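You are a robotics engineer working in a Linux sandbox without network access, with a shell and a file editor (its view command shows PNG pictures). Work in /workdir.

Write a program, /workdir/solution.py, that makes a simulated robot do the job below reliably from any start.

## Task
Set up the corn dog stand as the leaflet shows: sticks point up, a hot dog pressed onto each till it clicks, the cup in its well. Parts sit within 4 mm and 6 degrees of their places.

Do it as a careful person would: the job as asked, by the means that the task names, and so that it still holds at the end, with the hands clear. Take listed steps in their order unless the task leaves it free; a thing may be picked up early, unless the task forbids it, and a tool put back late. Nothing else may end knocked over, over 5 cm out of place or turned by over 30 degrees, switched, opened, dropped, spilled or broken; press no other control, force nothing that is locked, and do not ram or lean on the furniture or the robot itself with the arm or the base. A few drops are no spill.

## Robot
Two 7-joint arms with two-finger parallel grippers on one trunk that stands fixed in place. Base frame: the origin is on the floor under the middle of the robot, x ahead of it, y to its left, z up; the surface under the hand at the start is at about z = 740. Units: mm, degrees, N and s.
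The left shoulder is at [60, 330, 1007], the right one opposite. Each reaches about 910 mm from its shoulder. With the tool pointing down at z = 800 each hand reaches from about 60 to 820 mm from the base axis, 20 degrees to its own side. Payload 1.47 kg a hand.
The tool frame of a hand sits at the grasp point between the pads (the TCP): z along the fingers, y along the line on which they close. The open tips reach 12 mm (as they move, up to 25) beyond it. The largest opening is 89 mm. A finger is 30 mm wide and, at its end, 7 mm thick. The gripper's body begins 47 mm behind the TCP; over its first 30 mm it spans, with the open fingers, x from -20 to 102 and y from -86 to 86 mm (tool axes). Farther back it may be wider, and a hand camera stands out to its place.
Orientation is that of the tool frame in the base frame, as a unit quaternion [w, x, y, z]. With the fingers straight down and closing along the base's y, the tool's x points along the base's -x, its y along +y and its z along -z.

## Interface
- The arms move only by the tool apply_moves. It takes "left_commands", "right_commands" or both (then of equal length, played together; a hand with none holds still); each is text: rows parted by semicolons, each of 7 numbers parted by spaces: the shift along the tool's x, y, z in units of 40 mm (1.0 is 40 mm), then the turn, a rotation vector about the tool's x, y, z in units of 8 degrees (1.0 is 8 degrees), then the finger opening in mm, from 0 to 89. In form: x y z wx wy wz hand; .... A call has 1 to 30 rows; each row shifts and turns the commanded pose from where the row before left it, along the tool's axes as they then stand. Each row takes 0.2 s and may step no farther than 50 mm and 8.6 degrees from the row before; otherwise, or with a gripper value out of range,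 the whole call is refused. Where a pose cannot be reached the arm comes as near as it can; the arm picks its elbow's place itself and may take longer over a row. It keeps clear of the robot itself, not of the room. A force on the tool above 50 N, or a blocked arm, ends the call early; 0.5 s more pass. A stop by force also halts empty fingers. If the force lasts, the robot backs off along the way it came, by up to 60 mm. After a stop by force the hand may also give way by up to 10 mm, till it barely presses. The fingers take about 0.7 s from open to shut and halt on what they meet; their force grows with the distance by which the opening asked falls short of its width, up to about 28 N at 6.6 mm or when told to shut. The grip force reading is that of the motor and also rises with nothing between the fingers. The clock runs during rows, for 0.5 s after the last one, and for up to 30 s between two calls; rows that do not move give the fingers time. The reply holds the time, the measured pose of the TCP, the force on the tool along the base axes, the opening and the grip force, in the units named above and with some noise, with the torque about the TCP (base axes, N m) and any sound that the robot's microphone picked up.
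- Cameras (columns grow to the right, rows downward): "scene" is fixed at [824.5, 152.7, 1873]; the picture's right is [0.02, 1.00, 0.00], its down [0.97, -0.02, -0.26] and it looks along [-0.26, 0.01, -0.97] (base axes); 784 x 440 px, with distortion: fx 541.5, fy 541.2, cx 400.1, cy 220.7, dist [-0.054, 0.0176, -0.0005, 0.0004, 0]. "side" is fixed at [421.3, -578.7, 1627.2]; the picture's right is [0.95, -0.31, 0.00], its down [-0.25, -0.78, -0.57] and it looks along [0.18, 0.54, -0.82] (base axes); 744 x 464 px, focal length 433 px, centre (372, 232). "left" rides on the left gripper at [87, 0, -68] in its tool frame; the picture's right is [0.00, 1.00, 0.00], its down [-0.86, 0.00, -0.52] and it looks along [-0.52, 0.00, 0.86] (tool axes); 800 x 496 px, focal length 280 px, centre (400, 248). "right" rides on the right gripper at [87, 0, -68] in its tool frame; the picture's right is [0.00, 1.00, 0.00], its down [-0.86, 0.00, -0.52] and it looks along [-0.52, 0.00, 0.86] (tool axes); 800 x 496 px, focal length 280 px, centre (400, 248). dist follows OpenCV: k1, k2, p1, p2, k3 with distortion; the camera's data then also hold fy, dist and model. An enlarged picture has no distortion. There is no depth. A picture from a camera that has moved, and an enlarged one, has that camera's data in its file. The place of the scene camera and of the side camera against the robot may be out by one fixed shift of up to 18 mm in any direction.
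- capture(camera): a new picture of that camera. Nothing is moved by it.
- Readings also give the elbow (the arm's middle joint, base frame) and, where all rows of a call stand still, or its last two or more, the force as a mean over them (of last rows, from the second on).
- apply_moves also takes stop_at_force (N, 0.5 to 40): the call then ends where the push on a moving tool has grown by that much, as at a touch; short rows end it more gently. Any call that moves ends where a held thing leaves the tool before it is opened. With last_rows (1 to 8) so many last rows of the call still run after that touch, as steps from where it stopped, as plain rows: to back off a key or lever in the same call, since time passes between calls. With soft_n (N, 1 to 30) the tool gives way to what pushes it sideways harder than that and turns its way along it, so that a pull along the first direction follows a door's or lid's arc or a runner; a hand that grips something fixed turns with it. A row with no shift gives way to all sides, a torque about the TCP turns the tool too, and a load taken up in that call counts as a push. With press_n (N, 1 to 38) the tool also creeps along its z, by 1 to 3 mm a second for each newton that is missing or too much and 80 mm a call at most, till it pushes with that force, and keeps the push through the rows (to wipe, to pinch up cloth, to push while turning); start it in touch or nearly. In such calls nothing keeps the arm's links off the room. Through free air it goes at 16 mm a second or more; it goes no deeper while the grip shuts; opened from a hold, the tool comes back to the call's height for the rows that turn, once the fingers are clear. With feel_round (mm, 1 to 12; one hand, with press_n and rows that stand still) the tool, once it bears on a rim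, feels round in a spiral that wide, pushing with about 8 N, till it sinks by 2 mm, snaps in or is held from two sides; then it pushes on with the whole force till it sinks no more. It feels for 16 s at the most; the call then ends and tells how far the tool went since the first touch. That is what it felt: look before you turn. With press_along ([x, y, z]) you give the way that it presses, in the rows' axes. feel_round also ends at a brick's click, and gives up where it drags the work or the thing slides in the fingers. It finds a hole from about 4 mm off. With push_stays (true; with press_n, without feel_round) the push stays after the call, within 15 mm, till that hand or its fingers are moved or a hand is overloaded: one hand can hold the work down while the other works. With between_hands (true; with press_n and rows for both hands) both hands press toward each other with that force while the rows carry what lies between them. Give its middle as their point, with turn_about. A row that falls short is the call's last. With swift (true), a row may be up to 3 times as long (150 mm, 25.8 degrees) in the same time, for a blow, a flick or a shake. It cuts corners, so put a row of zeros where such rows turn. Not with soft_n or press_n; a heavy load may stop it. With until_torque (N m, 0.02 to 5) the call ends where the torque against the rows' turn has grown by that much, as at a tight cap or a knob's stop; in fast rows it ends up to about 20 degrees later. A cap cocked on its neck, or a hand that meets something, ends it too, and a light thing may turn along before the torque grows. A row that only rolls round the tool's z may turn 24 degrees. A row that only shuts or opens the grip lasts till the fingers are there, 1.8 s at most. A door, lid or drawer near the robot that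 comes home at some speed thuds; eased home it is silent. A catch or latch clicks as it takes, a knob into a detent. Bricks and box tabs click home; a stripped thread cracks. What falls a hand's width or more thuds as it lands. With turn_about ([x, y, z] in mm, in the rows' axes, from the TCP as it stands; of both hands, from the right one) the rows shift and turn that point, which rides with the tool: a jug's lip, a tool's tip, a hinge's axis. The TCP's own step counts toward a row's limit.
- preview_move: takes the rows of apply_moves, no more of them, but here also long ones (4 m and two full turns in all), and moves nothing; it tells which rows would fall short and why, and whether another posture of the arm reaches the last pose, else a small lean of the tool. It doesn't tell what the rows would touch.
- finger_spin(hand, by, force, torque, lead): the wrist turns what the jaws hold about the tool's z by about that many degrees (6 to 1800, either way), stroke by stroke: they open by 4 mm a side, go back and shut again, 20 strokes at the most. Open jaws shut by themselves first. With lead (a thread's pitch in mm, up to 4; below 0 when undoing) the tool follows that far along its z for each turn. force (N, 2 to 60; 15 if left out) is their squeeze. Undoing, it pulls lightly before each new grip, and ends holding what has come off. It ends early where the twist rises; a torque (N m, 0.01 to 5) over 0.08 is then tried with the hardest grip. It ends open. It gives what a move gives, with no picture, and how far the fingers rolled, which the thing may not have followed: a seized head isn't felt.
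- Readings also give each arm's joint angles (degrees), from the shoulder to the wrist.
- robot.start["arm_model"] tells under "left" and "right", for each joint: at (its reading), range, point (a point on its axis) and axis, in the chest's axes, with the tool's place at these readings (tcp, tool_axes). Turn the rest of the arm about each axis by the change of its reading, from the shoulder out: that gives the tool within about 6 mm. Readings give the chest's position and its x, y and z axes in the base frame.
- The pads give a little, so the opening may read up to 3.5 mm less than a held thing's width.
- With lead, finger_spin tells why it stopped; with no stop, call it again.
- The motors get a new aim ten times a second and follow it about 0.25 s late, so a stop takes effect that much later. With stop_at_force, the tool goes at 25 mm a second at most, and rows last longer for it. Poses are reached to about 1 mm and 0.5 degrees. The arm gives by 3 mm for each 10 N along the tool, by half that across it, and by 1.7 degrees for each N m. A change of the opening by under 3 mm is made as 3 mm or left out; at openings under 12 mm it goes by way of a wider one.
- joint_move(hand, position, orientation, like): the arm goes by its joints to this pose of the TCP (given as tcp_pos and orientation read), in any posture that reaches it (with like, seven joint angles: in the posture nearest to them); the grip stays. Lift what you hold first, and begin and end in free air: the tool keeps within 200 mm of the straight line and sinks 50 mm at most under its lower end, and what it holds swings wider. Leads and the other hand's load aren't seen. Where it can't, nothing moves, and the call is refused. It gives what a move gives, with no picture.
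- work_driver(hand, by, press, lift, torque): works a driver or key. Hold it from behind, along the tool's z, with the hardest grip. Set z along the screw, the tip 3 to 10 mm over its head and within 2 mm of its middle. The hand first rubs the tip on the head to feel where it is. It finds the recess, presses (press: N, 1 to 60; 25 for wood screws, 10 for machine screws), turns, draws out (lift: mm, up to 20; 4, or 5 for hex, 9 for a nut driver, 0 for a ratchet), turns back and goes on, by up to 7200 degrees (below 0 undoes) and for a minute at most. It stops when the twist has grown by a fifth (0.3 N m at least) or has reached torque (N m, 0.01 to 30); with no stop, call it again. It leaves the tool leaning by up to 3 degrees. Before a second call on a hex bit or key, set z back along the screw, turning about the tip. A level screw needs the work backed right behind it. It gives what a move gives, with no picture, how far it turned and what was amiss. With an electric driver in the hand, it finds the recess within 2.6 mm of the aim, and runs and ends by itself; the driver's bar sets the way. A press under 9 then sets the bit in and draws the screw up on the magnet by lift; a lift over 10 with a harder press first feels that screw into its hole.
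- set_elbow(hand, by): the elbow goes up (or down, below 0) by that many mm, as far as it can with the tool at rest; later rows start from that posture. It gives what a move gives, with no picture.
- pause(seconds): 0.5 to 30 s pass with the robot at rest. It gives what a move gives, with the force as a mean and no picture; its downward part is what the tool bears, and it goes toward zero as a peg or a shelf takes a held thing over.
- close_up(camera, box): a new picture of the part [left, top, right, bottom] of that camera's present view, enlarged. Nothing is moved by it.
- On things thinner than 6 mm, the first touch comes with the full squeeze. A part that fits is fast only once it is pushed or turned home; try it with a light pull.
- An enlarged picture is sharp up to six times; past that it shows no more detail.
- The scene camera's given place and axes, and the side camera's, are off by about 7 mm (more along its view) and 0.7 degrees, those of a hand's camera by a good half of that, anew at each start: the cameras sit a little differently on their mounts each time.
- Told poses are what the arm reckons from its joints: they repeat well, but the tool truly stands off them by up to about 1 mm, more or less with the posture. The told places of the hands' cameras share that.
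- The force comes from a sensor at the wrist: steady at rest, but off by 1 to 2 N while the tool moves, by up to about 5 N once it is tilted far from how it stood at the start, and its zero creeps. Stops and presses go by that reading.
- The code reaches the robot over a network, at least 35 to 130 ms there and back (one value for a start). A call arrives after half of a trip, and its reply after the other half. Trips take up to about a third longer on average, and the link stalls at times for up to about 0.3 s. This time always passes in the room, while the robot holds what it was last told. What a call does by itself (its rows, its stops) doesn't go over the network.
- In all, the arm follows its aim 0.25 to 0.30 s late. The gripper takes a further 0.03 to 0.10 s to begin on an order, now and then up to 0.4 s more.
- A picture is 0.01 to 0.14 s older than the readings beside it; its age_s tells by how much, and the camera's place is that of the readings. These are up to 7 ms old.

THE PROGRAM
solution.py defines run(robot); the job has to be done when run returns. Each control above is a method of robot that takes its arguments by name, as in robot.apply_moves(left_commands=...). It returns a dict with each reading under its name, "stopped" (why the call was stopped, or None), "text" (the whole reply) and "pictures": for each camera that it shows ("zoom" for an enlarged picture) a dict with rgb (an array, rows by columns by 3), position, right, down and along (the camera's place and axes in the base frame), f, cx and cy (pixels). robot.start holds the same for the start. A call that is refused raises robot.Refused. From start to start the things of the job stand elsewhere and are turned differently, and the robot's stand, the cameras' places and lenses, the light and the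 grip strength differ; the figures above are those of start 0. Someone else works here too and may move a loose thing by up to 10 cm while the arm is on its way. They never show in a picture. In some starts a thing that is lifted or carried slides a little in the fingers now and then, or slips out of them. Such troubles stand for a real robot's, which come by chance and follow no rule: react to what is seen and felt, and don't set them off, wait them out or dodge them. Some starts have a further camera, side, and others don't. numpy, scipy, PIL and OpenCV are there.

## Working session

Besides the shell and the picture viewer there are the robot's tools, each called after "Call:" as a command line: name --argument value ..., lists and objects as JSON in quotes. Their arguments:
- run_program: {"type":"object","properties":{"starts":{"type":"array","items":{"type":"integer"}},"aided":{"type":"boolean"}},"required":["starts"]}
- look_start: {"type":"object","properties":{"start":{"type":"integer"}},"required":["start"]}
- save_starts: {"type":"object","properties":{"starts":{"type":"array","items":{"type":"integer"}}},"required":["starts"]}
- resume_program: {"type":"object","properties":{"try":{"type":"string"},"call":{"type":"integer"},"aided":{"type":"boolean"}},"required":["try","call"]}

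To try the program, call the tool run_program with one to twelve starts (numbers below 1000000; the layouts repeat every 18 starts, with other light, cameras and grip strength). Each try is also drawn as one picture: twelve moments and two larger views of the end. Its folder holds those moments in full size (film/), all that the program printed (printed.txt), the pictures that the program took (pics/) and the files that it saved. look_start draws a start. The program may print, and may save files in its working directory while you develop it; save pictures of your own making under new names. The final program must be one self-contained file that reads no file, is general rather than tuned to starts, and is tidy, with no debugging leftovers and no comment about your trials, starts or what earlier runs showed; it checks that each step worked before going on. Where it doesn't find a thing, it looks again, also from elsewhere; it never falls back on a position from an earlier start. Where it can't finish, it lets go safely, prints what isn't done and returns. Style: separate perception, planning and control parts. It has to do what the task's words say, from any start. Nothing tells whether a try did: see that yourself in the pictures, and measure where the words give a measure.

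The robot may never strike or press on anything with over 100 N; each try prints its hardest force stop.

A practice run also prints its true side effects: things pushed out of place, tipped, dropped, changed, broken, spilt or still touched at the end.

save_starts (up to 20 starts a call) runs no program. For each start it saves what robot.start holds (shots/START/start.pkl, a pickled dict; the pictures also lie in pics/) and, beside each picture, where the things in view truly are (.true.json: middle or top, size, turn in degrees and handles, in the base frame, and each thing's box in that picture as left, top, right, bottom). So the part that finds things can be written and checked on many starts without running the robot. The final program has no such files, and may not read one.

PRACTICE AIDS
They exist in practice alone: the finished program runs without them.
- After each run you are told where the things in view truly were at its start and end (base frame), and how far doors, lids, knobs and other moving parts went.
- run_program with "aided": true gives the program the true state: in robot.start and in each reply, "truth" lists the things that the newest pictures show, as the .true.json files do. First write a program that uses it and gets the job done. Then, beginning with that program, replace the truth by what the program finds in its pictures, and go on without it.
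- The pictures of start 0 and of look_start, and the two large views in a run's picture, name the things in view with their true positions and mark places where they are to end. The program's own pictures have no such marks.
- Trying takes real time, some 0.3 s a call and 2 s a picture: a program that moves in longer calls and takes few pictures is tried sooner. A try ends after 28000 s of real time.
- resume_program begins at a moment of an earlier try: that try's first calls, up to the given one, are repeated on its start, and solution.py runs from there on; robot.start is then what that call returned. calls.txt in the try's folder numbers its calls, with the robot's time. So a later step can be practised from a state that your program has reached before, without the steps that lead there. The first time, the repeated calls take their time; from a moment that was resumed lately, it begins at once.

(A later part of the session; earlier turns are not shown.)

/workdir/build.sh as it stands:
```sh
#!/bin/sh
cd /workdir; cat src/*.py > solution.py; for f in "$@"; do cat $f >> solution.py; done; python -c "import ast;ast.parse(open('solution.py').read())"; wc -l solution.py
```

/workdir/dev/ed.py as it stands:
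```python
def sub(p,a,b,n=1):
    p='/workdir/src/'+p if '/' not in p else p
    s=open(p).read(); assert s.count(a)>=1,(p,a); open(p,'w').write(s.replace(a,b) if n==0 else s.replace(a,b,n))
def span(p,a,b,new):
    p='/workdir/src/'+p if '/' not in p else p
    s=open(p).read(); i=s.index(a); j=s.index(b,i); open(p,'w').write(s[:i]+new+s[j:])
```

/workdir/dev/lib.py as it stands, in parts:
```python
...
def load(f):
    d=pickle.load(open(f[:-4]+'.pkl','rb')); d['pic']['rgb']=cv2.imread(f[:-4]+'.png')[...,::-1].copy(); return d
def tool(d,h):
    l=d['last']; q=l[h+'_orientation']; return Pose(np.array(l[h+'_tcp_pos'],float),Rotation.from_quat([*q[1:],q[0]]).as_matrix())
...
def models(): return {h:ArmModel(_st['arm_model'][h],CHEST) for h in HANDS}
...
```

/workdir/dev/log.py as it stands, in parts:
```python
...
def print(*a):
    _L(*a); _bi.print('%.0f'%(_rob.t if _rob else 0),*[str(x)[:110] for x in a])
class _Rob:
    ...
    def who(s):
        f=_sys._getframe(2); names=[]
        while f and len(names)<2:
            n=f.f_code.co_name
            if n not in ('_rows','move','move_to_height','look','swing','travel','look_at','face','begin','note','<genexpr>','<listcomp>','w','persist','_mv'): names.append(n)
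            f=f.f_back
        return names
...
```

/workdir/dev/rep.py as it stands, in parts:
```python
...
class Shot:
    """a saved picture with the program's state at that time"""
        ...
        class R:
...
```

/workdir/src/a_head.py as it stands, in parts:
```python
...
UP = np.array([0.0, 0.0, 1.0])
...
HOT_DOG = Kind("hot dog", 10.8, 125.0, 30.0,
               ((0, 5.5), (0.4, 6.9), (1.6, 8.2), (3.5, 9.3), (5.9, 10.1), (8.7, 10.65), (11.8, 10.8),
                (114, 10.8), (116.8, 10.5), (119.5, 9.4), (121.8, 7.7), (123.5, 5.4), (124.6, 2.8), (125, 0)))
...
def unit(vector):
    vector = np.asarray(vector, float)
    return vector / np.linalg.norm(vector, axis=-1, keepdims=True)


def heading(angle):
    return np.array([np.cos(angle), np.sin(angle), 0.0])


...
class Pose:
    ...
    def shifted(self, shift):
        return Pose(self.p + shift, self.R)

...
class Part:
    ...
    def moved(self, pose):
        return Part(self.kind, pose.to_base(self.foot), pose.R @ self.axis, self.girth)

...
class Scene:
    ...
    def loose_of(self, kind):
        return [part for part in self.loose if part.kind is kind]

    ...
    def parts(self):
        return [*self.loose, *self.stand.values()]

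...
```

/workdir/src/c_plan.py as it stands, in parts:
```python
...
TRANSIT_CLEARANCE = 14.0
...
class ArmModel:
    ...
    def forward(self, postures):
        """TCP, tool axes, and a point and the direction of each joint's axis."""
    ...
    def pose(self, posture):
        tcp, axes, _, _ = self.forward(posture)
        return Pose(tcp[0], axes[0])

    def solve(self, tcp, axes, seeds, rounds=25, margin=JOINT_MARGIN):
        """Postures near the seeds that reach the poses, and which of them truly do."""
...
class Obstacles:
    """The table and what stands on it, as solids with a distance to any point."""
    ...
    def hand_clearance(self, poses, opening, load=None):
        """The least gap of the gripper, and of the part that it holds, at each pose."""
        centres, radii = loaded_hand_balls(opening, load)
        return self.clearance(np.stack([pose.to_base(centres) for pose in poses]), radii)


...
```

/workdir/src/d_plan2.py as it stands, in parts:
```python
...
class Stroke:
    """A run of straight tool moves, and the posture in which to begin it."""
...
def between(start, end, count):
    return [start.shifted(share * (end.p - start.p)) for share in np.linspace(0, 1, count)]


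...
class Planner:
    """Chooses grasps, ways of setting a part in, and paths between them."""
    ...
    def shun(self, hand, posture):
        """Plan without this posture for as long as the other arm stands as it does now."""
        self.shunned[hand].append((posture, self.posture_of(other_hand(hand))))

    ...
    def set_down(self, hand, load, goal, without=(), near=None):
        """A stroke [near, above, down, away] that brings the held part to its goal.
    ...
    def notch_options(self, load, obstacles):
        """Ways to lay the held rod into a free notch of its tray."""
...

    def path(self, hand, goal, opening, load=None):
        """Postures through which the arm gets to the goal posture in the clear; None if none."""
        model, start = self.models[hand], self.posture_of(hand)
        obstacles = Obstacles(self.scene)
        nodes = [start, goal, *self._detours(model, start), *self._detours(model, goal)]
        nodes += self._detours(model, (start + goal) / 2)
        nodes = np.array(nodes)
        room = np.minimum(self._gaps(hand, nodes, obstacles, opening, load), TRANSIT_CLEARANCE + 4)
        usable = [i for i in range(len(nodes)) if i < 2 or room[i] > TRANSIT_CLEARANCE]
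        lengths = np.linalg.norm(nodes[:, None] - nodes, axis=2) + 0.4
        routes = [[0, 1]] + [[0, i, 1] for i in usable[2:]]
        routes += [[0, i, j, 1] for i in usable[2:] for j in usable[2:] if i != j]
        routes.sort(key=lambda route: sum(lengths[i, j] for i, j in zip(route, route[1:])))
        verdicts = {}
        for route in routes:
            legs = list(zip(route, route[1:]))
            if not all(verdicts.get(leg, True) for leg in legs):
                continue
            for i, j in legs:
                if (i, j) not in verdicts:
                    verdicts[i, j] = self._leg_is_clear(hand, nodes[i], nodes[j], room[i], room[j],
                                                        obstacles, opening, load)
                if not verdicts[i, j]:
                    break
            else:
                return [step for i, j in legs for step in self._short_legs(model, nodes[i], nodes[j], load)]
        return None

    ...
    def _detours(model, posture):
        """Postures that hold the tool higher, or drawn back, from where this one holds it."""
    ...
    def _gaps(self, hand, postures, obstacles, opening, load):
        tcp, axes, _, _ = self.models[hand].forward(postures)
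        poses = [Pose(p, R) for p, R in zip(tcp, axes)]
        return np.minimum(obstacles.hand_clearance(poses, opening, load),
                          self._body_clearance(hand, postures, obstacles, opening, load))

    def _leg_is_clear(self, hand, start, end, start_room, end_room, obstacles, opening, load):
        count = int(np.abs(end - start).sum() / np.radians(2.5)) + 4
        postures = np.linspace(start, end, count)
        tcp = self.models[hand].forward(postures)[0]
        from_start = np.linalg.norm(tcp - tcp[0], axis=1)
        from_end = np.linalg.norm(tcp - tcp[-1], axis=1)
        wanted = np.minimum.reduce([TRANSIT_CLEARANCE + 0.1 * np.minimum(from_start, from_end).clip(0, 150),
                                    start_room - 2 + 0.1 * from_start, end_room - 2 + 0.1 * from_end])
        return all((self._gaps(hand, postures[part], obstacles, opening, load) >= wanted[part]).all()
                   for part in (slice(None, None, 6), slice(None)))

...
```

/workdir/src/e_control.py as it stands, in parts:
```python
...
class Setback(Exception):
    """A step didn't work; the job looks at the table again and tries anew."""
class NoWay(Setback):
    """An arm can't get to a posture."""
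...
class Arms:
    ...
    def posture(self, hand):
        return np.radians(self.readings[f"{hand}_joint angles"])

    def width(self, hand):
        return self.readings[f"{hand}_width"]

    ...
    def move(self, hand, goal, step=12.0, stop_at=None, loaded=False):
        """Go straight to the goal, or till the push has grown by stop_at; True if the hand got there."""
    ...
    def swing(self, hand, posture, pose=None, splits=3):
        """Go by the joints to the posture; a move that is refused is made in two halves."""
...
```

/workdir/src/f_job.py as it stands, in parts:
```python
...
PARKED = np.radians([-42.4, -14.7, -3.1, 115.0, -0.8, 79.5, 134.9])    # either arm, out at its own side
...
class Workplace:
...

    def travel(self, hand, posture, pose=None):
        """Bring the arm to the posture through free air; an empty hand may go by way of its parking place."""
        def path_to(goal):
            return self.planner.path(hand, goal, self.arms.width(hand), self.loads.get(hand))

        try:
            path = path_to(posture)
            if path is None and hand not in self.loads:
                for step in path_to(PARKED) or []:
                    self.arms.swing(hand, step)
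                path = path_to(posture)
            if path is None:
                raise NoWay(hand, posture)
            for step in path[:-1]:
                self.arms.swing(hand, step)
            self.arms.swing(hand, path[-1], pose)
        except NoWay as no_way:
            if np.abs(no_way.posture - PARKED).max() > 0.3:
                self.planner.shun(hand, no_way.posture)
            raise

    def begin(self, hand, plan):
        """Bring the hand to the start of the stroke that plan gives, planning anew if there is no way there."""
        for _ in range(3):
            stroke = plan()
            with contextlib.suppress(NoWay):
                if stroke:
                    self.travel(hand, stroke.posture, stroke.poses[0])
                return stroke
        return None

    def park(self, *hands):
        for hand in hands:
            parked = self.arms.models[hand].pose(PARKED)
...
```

```bash
cd /workdir && for s in 50 51; do grep -n "" runs/018_start$s/log.txt | tail -32 | cut -c1-210 | sed 's/  */ /g'; echo; done; grep -n "" runs/018_start55/log.txt | tail -14 | cut -c1-210 | sed 's/  */ /g'
```

```text
593: 338 PIC 092_overviews scene
594: 339 650.4 J _tr<stray_rod r [ 672.6 -540.4 1165.2] F [-0.7 -0.6 0.6] w 88.8 0.1 
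595: 340 652.7 J _tr<stray_rod r [ 524.9 -140.7 936. ] F [-0.9 0. 0.6] w 88.8 0.1 
596: 341 PIC 093_stray_rod right
597: 342 656.4 J _tr<stray_rod r [ 543.3 -193.3 888.1] F [-0.5 -0.2 1.3] w 88.8 0.1 
598: 343 PIC 094_stray_rod right
599: . measure_stray hot dog mid [ 602. -110.7 789.1] ax [ 55. -17. -3.] g0.98 err [ 0. -1.7 3.1] tilt 90 117/133 17/22 22/22 0/0 v[-2.6 -1. -2. -0.8 -1.3 -1.5] 
600: . foot_evidence 0.00 
601: . foot_evidence 0.00 
602: 344 660.0 J _tr<with_foot_first r [ 510.6 -134.9 919. ] F [-0.9 -0.2 0.9] w 88.8 0.0 
603: 345 PIC 095_with_foot_first right
604: . foot_evidence -0.07 
605: 346 663.2 J _tr<with_foot_first r [ 775.7 -239.5 1044.5] F [-0.6 -0.7 0.5] w 88.8 0.0 
606: 347 665.8 J _tr<with_foot_first r [ 654.7 -185. 921.3] F [-0.4 -0.9 1.1] w 88.8 0.1 
607: 348 PIC 096_with_foot_first right
608: . foot_evidence 0.00 
609: . measure_lying hot dog mid [ 599.7 -109.9 786.7] ax [-55. 17. 0.] g1.00 err [-2.3 -0.9 0.7] tilt 90 74/74 11/11 6/11 0/0 v[-0.1 0. 2.1 -0. 0. -0.3] 
610: 349 670.6 J _tr<park r [ 340.2 -621.3 1072.1] F [-0.4 0. 1. ] w 88.8 0.1 
611:== TAKE hot dog right [ 599.6 -109.9 786.8] cost 1.8 lean 30 foot [96.3 0. 78.9]
612: 350 674.4 fingers<take r [ 340.3 -620.8 1072.1] F [-0.4 -0.2 1. ] w 29.6 0.0 
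613: 351 676.5 J _tr<take r [502.9 -80.7 936.6] F [-0.4 -0.1 0.9] w 29.6 0.0 
614: 352 677.8 J _tr<take r [541.7 -92.3 867. ] F [-0.8 -0.7 0.7] w 29.6 0.1 
615: 353 PIC 097_take right
616: . measure_lying hot dog mid [ 600. -109.2 786.4] ax [-55. 17. 0.] g1.00 err [-2. -0.2 0.4] tilt 90 74/74 11/11 11/11 0/0 v[-0.4 0.8 -0.1 -0.1 0. 0.2] 
617: 354 679.0 take<_tk r [541.9 -91.3 867.1] F [-0.3 -0.6 0.7] w 29.6 0.1 
618: 355 682.1 take<_tk r [542.3 -91. 805.9] F [-0.7 -0.4 0.9] w 29.6 0.1 
619: 356 683.7 fingers<take r [542.2 -91. 806.1] F [-0.6 -0.6 1.1] w 20.4 28.3 
620: 357 PIC 098_take right
621: . check_in_hand hot dog mid [ 600. -109. 786.6] ax [-55. 17. -0.] g0.94 err [-2. 0. 0.6] tilt 90 | True 59/67 11/11 8/11 0/0 v[-0.2 0.2 0.1 0.4 0. 0.2] 
622: 358 685.8 take<_tk r [542.3 -92.8 866.4] F [-0.6 -0.2 0.5] w 20.4 27.7 
623:Not finished: there is no place to put the hot dog down. Not set in: 0 stick(s), 4 hot dog(s), 1 cup(s); not pressed home: 0 hot dog(s).
624:The hands couldn't be drawn clear: there is no place to put the hot dog down.

677: 350 639.9 J _tr<stray_rod r [ 594.6 -363.3 1029.9] F [-0.3 -0.5 0.7] w 88.9 0.0 
678: 351 641.6 J _tr<stray_rod r [551.5 94.1 938.2] F [-0.2 0.1 1. ] w 88.9 0.0 
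679: 352 PIC 101_stray_rod right
680: 353 644.9 J _tr<stray_rod r [464.3 97.2 825.8] F [-0.2 -0.3 0.8] w 88.9 0.1 
681: 354 PIC 102_stray_rod right
682: . measure_stray hot dog mid [595.7 50.2 785.1] ax [57. 6. -0.] g1.01 err [-0.3 -0.8 -0.9] tilt 90 130/133 16/16 22/22 0/0 v[-3.8 -0.6 0.6 -0.7 0.5 1.1] 
683: . foot_evidence 0.00 
684: . foot_evidence 0.00 
685: 355 648.3 J _tr<with_foot_first r [448. -0.1 836.5] F [-0.3 -0.3 0.6] w 88.9 0.1 
686: 356 PIC 103_with_foot_first right
687: . foot_evidence 0.87 
688: 357 651.7 J _tr<with_foot_first r [ 601.9 -85.2 1079. ] F [-0.3 -0.3 0.4] w 88.9 0.2 
689: 358 653.8 J _tr<with_foot_first r [635. 1.3 937.3] F [-0.5 -0.3 0.7] w 88.9 0.0 
690: 359 PIC 104_with_foot_first right
691: . foot_evidence 0.00 
692: . measure_lying hot dog mid [595.4 50.1 786.3] ax [57. 6. -0.] g0.99 err [-0.6 -0.9 0.3] tilt 90 74/74 11/11 11/11 0/0 v[-0.5 0.1 0. -0.1 -0. -0.7] 
693: 360 658.4 J _tr<park r [ 340. -620.9 1071.9] F [-0.3 -0.7 0.9] w 88.9 0.0 
694:== TAKE hot dog right [595.4 50.1 786.8] cost 6.2 lean 0 foot [13.8 0. 11.3]
695: 361 664.8 fingers<take r [ 340.7 -620.6 1071.9] F [-0.1 -0.6 0.8] w 29.5 0.1 
696: 362 668.5 J _tr<take r [ 575.1 -363.1 1011.9] F [-0.4 -0.6 0.7] w 29.5 0.1 
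697: 363 672.0 J _tr<take r [547. 45.3 938.5] F [-0.6 -0.6 0.8] w 29.5 0.0 
698: 364 673.0 J _tr<take r [547.2 45. 857.7] F [-0.3 -0.7 0.8] w 29.5 0.1 
699: 365 PIC 105_take right
700: . measure_lying hot dog mid [595.9 50.9 786.5] ax [57. 6. -0.] g0.99 err [-0.1 -0.1 0.5] tilt 90 57/74 10/11 11/11 0/0 v[-0.3 -0.8 0.6 0. -0. -0.5] 
701: 366 674.0 take<_tk r [547.1 44.9 858.4] F [-0.1 -0.6 1. ] w 29.5 0.0 
702: 367 677.0 take<_tk r [547.7 46.2 797.8] F [-0.3 -0.5 1. ] w 29.5 0.2 
703: 368 678.3 fingers<take r [547.6 46.1 797.7] F [-0.3 -0.6 1.1] w 20.5 27.7 
704: 369 PIC 106_take right
705: . check_in_hand hot dog mid [595.5 51.8 786.7] ax [57. 6. 0.] g0.96 err [-0.5 0.8 0.7] tilt 90 | True 43/56 8/10 9/11 0/0 v[-0.1 0.4 -0.3 -0. -0.1 2. ] 
706: 370 680.3 take<_tk r [548. 45.7 857.6] F [-0.1 -0.8 0.3] w 20.5 27.8 
707:Not finished: there is no place to put the hot dog down. Not set in: 0 stick(s), 6 hot dog(s), 1 cup(s); not pressed home: 0 hot dog(s).
708:The hands couldn't be drawn clear: there is no place to put the hot dog down.

595: . measure_block [720.9 38.8 776.5] -73.0 | 0.99 
596: . check_in_hand hot dog mid [664.4 -62.4 986.5] ax [ 3. 7. 57.] g0.94 err [-0.6 1.6 0.5] tilt 8 | True 54/60 8/11 9/11 0/0 v[ 0.1 0.2 0. 0.2 -0. -0.9] 
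597: 346 679.7 press_on<set_in r [ 721.7 -7.5 1000.4] F [-0.5 -0.1 -0.4] w 20.5 27.8 
598: 347 PIC 094_press_on right
599: . measure_standing stick mid [728.3 8.9 821.5] ax [-1. -2. 57.] g1.00 err [-0.7 -0.1 0.5] tilt 2 77/82 0/0 22/22 0/0 v[-0.2 -0.2 -0. -0.3 -2.1 0.3] 
600: 348 681.3 press_on<set_in r [719.9 -10.6 987.8] F [-0.2 -0.5 -0.2] w 20.5 28.0 
601: 349 683.2 press_on<set_in r [720. -12. 963.3] F [-0.2 -0.4 -0.4] w 20.5 28.6 
602: 350 686.7 press_on<set_in r [721.6 -6.7 918.6] F [-0.1 -0.9 0.6] w 20.5 28.0 STOP 15 
603: 351 690.0 push_till_click<press_on r [724.1 -5.3 916.7] F [-1. -0.3 1.5] w 20.5 27.5 STOP 14 snap
604: 352 690.9 press_on<set_in r [722.6 -6.3 917.4] F [-0.2 0.5 1. ] w 20.2 27.7 
605: 353 692.1 fingers<let_go r [722.7 -7. 917.7] F [-0.2 -0.5 0.1] w 29.9 0.0 
606: 354 693.7 let_go<press_on r [702.1 -54.5 934.6] F [-0.2 -0.7 0. ] w 29.9 0.0 
607: 355 696.9 J _tr<park r [ 340.6 -621.1 1071.9] F [-0.4 -0.4 0. ] w 29.9 0.1 
608:Not finished: neither hand can take a hot dog. Not set in: 0 stick(s), 1 hot dog(s), 1 cup(s); not pressed home: 0 hot dog(s).
```

View /workdir/runs/018_start55/film.png

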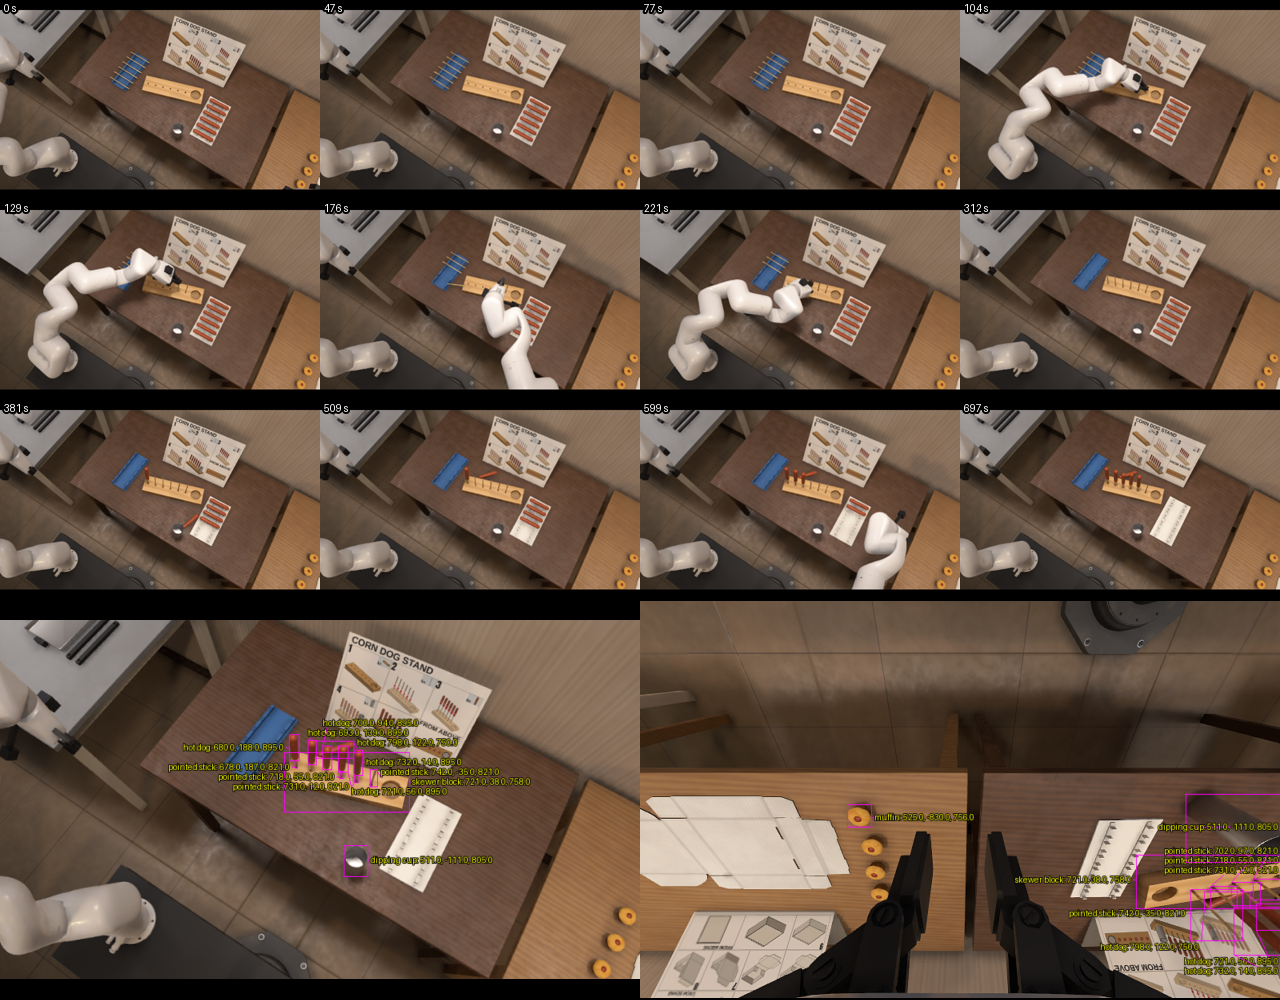

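```bash
cd /workdir && cat > /tmp/t.py <<'E'
exec(open('/workdir/dev/rep.py').read())
for run,n in (('018_start50',98),('018_start51',106)):
    s=Shot(run,n); sc=s.scene; m=s.arms.models['right']; P=s.tool.shifted(60*UP)
    q,ok=m.solve(P.p[None],P.R[None],s.arms.posture('right')); Q={'right':q[0],'left':s.arms.posture('left')}
    pl=Planner(sc,s.arms.models,Q.get); load=s.loads['right']
    print(run,[p.middle for p in sc.loose_of(HOT_DOG)],load.foot,load.axis)
    ob=Obstacles(sc); o=pl.notch_options(load,ob); print(len(o),[c for c,_,_ in o])
    for i in range(3):
        st=pl.set_down('right',load,None); print(st and (st.cost,np.degrees(st.posture),st.poses[0].p))
        if st:
            print('room',pl._gaps('right',np.array([Q['right'],st.posture]),ob,20.4,load),np.degrees(Q['right']))
            print('path',pl.path('right',st.posture,20.4,load) is not None); pl.shun('right',st.posture)
E
OMP_NUM_THREADS=1 python /tmp/t.py
```

```text
018_start50 [array([ 629.1, -420.9,  759.8]), array([ 672.2, -424.9,  759.9]), array([ 716.9, -428.6,  760.4])] [96.8  0.  78.6] [-0.9  0.  -0.5]
6 [0.0, 0.0, 0.0, 0.0, 0.0, 0.0]
(np.float64(0.03178041722188468), array([-13. ,  14.1,  23.8, 124.7, -41.1,  59.2, 132.9]), array([ 507.7, -348.5,  840. ]))
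room [ 4.  48.5] [ -3.3  14.5  35.8 125.5 -58.9  35.3  94.4]
path True
(np.float64(0.0393198197348967), array([-10.5,  28.1,  21.4, 104.8, -43.6,  65.3, 129.3]), array([ 593.3, -356.5,  840. ]))
room [ 4.  35.7] [ -3.3  14.5  35.8 125.5 -58.9  35.3  94.4]
path True
(np.float64(0.052031605840937446), array([ 10.1,  26.3,  -2.6, 105.9, -32.9,  59.7, 122.9]), array([ 593.3, -356.5,  840. ]))
room [ 4. 48.] [ -3.3  14.5  35.8 125.5 -58.9  35.3  94.4]
path True
018_start51 [array([ 698.1, -344.1,  759.7]), array([ 661. , -366.1,  759.7]), array([ 735.4, -322.1,  759.6]), array([ 623.8, -388.1,  759.6]), array([ 772.6, -299.9,  759.9])] [14.  -0.  11.1] [-1. -0.  0.]
2 [3.75, 3.75]
(np.float64(3.793861653322527), array([ -12.5,   15.3,    8.6,  119.1,   -3.6,   45.7, -122.3]), array([ 562.1, -367.8,  846.5]))
room [ 1.6 57.1] [  12.    38.9   33.9   87.3  -23.9   60.9 -134.5]
path False
(np.float64(3.794978094002563), array([ -23.7,   16.1,   20.3,  119. ,   -8.1,   46. , -119. ]), array([ 562.1, -367.8,  846.5]))
room [ 1.6 11.2] [  12.    38.9   33.9   87.3  -23.9   60.9 -134.5]
path False
(np.float64(3.8099540424858014), array([ -41.1,   19.2,   38.9,  118.6,  -16.8,   47.2, -112.9]), array([ 562.1, -367.8,  846.5]))
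room [ 1.6 31.7] [  12.    38.9   33.9   87.3  -23.9   60.9 -134.5]
path False
```

```bash
cd /workdir && cat > /tmp/e.py <<'E'
exec(open('/workdir/dev/ed.py').read())
sub('d_plan2.py','''    def path(self, hand, goal, opening, load=None):
''','''    def way_out(self, hand, pose, posture, opening, load):
        """The stroke straight out of a tight place; None if the hand has room there, or no such way."""
        obstacles, back, strokes = Obstacles(self.scene), -pose.R[:, 2], []
        room = obstacles.hand_clearance([pose], opening, load)[0]
        if room > TRANSIT_CLEARANCE / 2:
            return None
        for direction in [UP, back, unit(UP + back), *(unit(UP + heading(yaw)) for yaw in np.arange(8) * np.pi / 4)]:
            poses = between(pose, pose.shifted(180.0 * direction), 31)
            gaps = obstacles.hand_clearance(poses, opening, load)
            end = np.argmax(gaps > TRANSIT_CLEARANCE)
            postures, reached = self.models[hand].solve(poses[end].p, pose.R, posture)
            if end and reached[0] and gaps[:end].min() > min(room, 3.0) - 0.5:
                strokes.append(Stroke(end, [poses[end]], postures[0]))
        return min(strokes, key=lambda stroke: stroke.cost, default=None)

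    def path(self, hand, goal, opening, load=None):
''')
span('f_job.py','    def travel(self','    def begin(self','''    def travel(self, hand, posture, pose=None):
        """Bring the arm to the posture through free air; out of a tight place and into one it goes straight."""
        arms, outfit = self.arms, (self.arms.width(hand), self.loads.get(hand))
        if way_out := self.planner.way_out(hand, arms.pose(hand), arms.posture(hand), *outfit):
            arms.move(hand, way_out.poses[0], stop_at=5.0)
        way_in = pose and self.planner.way_out(hand, pose, posture, *outfit)
        try:
            self.follow_path(hand, *((way_in.posture, way_in.poses[0]) if way_in else (posture, pose)))
        except NoWay as no_way:
            if np.abs(no_way.posture - PARKED).max() > 0.3:
                self.planner.shun(hand, no_way.posture)
            raise
        if way_in and not arms.move(hand, pose, stop_at=5.0):
            arms.move(hand, way_in.poses[0])
            raise Setback(f"the {hand} hand met something on its way")

    def follow_path(self, hand, posture, pose):
        """Go by the joints to the posture; an empty hand may go by way of its parking place."""
        def path_to(goal):
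            return self.planner.path(hand, goal, self.arms.width(hand), self.loads.get(hand))

        path = path_to(posture)
        if path is None and hand not in self.loads:
            for step in path_to(PARKED) or []:
                self.arms.swing(hand, step)
            path = path_to(posture)
        if path is None:
            raise NoWay(hand, posture)
        for step in path[:-1]:
            self.arms.swing(hand, step)
        self.arms.swing(hand, path[-1], pose)

''')
sub('/workdir/dev/log.py',"'look_at',","'look_at','follow_path','_tr','_tk','_sv',")
sub('/workdir/dev/log.py',"'swing','travel',","'swing',")
E
python /tmp/e.py; cat > /tmp/t.py <<'E'
exec(open('/workdir/dev/rep.py').read())
for run,n in (('018_start50',98),('018_start51',106)):
    s=Shot(run,n); sc=s.scene; m=s.arms.models['right']; P=s.tool.shifted(60*UP)
    q,ok=m.solve(P.p[None],P.R[None],s.arms.posture('right')); Q={'right':q[0],'left':s.arms.posture('left')}
    pl=Planner(sc,s.arms.models,Q.get); load=s.loads['right']
    w=pl.way_out('right',P,Q['right'],20.4,load); print(w.poses[0].p-P.p); Q['right']=w.posture
    st=pl.set_down('right',load,None); print('path',pl.path('right',st.posture,20.4,load) is not None)
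E
OMP_NUM_THREADS=1 python /tmp/t.py; ./build.sh dev/log.py
```

```text
[ 0.  0. 72.]
path True
[-25.5   0.   25.5]
path False
2538 solution.py
```

```bash
cd /workdir && cat >> /tmp/t.py <<'E'
ob=Obstacles(sc); nodes=np.array([Q['right'],st.posture,*pl._detours(m,Q['right']),*pl._detours(m,st.posture)])
room=pl._gaps('right',nodes,ob,20.4,load); print(room); print(m.forward(nodes)[0]); room=np.minimum(room,18)
for j in range(1,10):
    ps=np.linspace(nodes[0],nodes[j],12); print(j,pl._gaps('right',ps,ob,20.4,load))
print([(p.middle) for p in sc.parts() if p.kind is not HOT_DOG], load.moved(w.poses[0]).foot,load.moved(w.poses[0]).head)
E
OMP_NUM_THREADS=1 python /tmp/t.py
```

```text
[ 0.  0. 72.]
path True
[-25.5   0.   25.5]
path False
[ 14.2  57.1  33.5  98.6 177.4  51.2 157.7 107.3 193.4 114.3 183.1 204.1 199.7 133.8 204.5 173.8 190. ]
[[ 522.1   46.1  883.2]
 [ 562.1 -367.8  846.5]
 [ 522.1   46.1  943.2]
 [ 522.1   46.1 1013.2]
 [ 522.1   46.1 1093.2]
 [ 521.7   46.1  963.2]
 [ 521.7   46.1 1073.2]
 [ 429.1  -29.7 1003.2]
 [ 367.   -80.1 1123.2]
 [ 562.1 -367.8  906.5]
 [ 562.1 -367.8  976.5]
 [ 562.1 -367.8 1056.5]
 [ 562.1 -367.8 1146.5]
 [ 561.8 -367.3  926.5]
 [ 561.8 -367.3 1036.5]
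 [ 442.4 -358.8  966.5]
 [ 362.7 -352.8 1086.5]]
1 [ 14.2   2.1   1.8  -3.5 -11.2   4.1  16.4  31.7  45.7  56.9  52.1  57.1]
2 [14.2 13.8 13.6 13.3 13.2 13.4 14.9 17.3 20.7 24.5 28.8 33.5]
3 [14.2 12.5 11.1 13.2 20.3 29.8 40.5 51.7 63.3 74.9 86.8 98.6]
4 [ 14.2   8.8  10.7  25.8  44.1  63.2  82.5 101.8 121.  140.  158.8 177.4]
5 [14.2 13.6 13.1 12.8 13.3 15.8 20.  25.3 31.3 37.6 44.3 51.2]
6 [ 14.2  10.1  10.   21.5  37.1  53.9  71.1  88.4 105.8 123.2 140.5 157.7]
7 [ 14.2   9.9  10.7  22.1  36.7  51.9  61.9  72.1  82.5  92.9 101.2 107.3]
8 [ 14.2   3.   32.3  62.1  88.1 115.  137.2 158.9 179.5 202.9 200.9 193.4]
9 [ 14.2   3.8   4.3   0.   -8.   10.   30.6  60.8  76.   97.2 107.2 114.3]
[array([805.2,  72.3, 805.2]), array([ 551.2, -138.3,  820.5]), array([570.6, -96.2, 820.5]), array([589.3, -54.8, 820.3]), array([608.5, -12.8, 820.3]), array([626.5,  29.2, 820.3]), array([645.3,  71.9, 820.4])] [508.3  44.6 872. ] [632.5  58.1 871.9]
```

```bash
cd /workdir && cat > /tmp/e.py <<'E'
exec(open('/workdir/dev/ed.py').read())
sub('d_plan2.py','end = np.argmax(gaps > TRANSIT_CLEARANCE)','end = np.argmax(gaps > 2 * TRANSIT_CLEARANCE)')
sub('d_plan2.py','between(pose, pose.shifted(180.0 * direction), 31)','between(pose, pose.shifted(210.0 * direction), 36)')
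sub('d_plan2.py','''        wanted = np.minimum.reduce([TRANSIT_CLEARANCE + 0.1 * np.minimum(from_start, from_end).clip(0, 150),
                                    start_room - 2 + 0.1 * from_start, end_room - 2 + 0.1 * from_end])
''','''        wanted = TRANSIT_CLEARANCE + 0.1 * np.minimum(from_start, from_end).clip(0, 150)
        for room, distance in ((start_room, from_start), (end_room, from_end)):     # less round a tight end
            wanted = np.minimum(wanted, room - 2.0 - 0.15 * max(room, 0.0) + 0.1 * (distance - 25.0).clip(0))
''')
E
python /tmp/e.py; OMP_NUM_THREADS=1 python /tmp/t.py | head -4; ./build.sh dev/log.py
```

```text
[ 0.  0. 90.]
path True
[-55.2   0.   55.2]
path True
2539 solution.py
```

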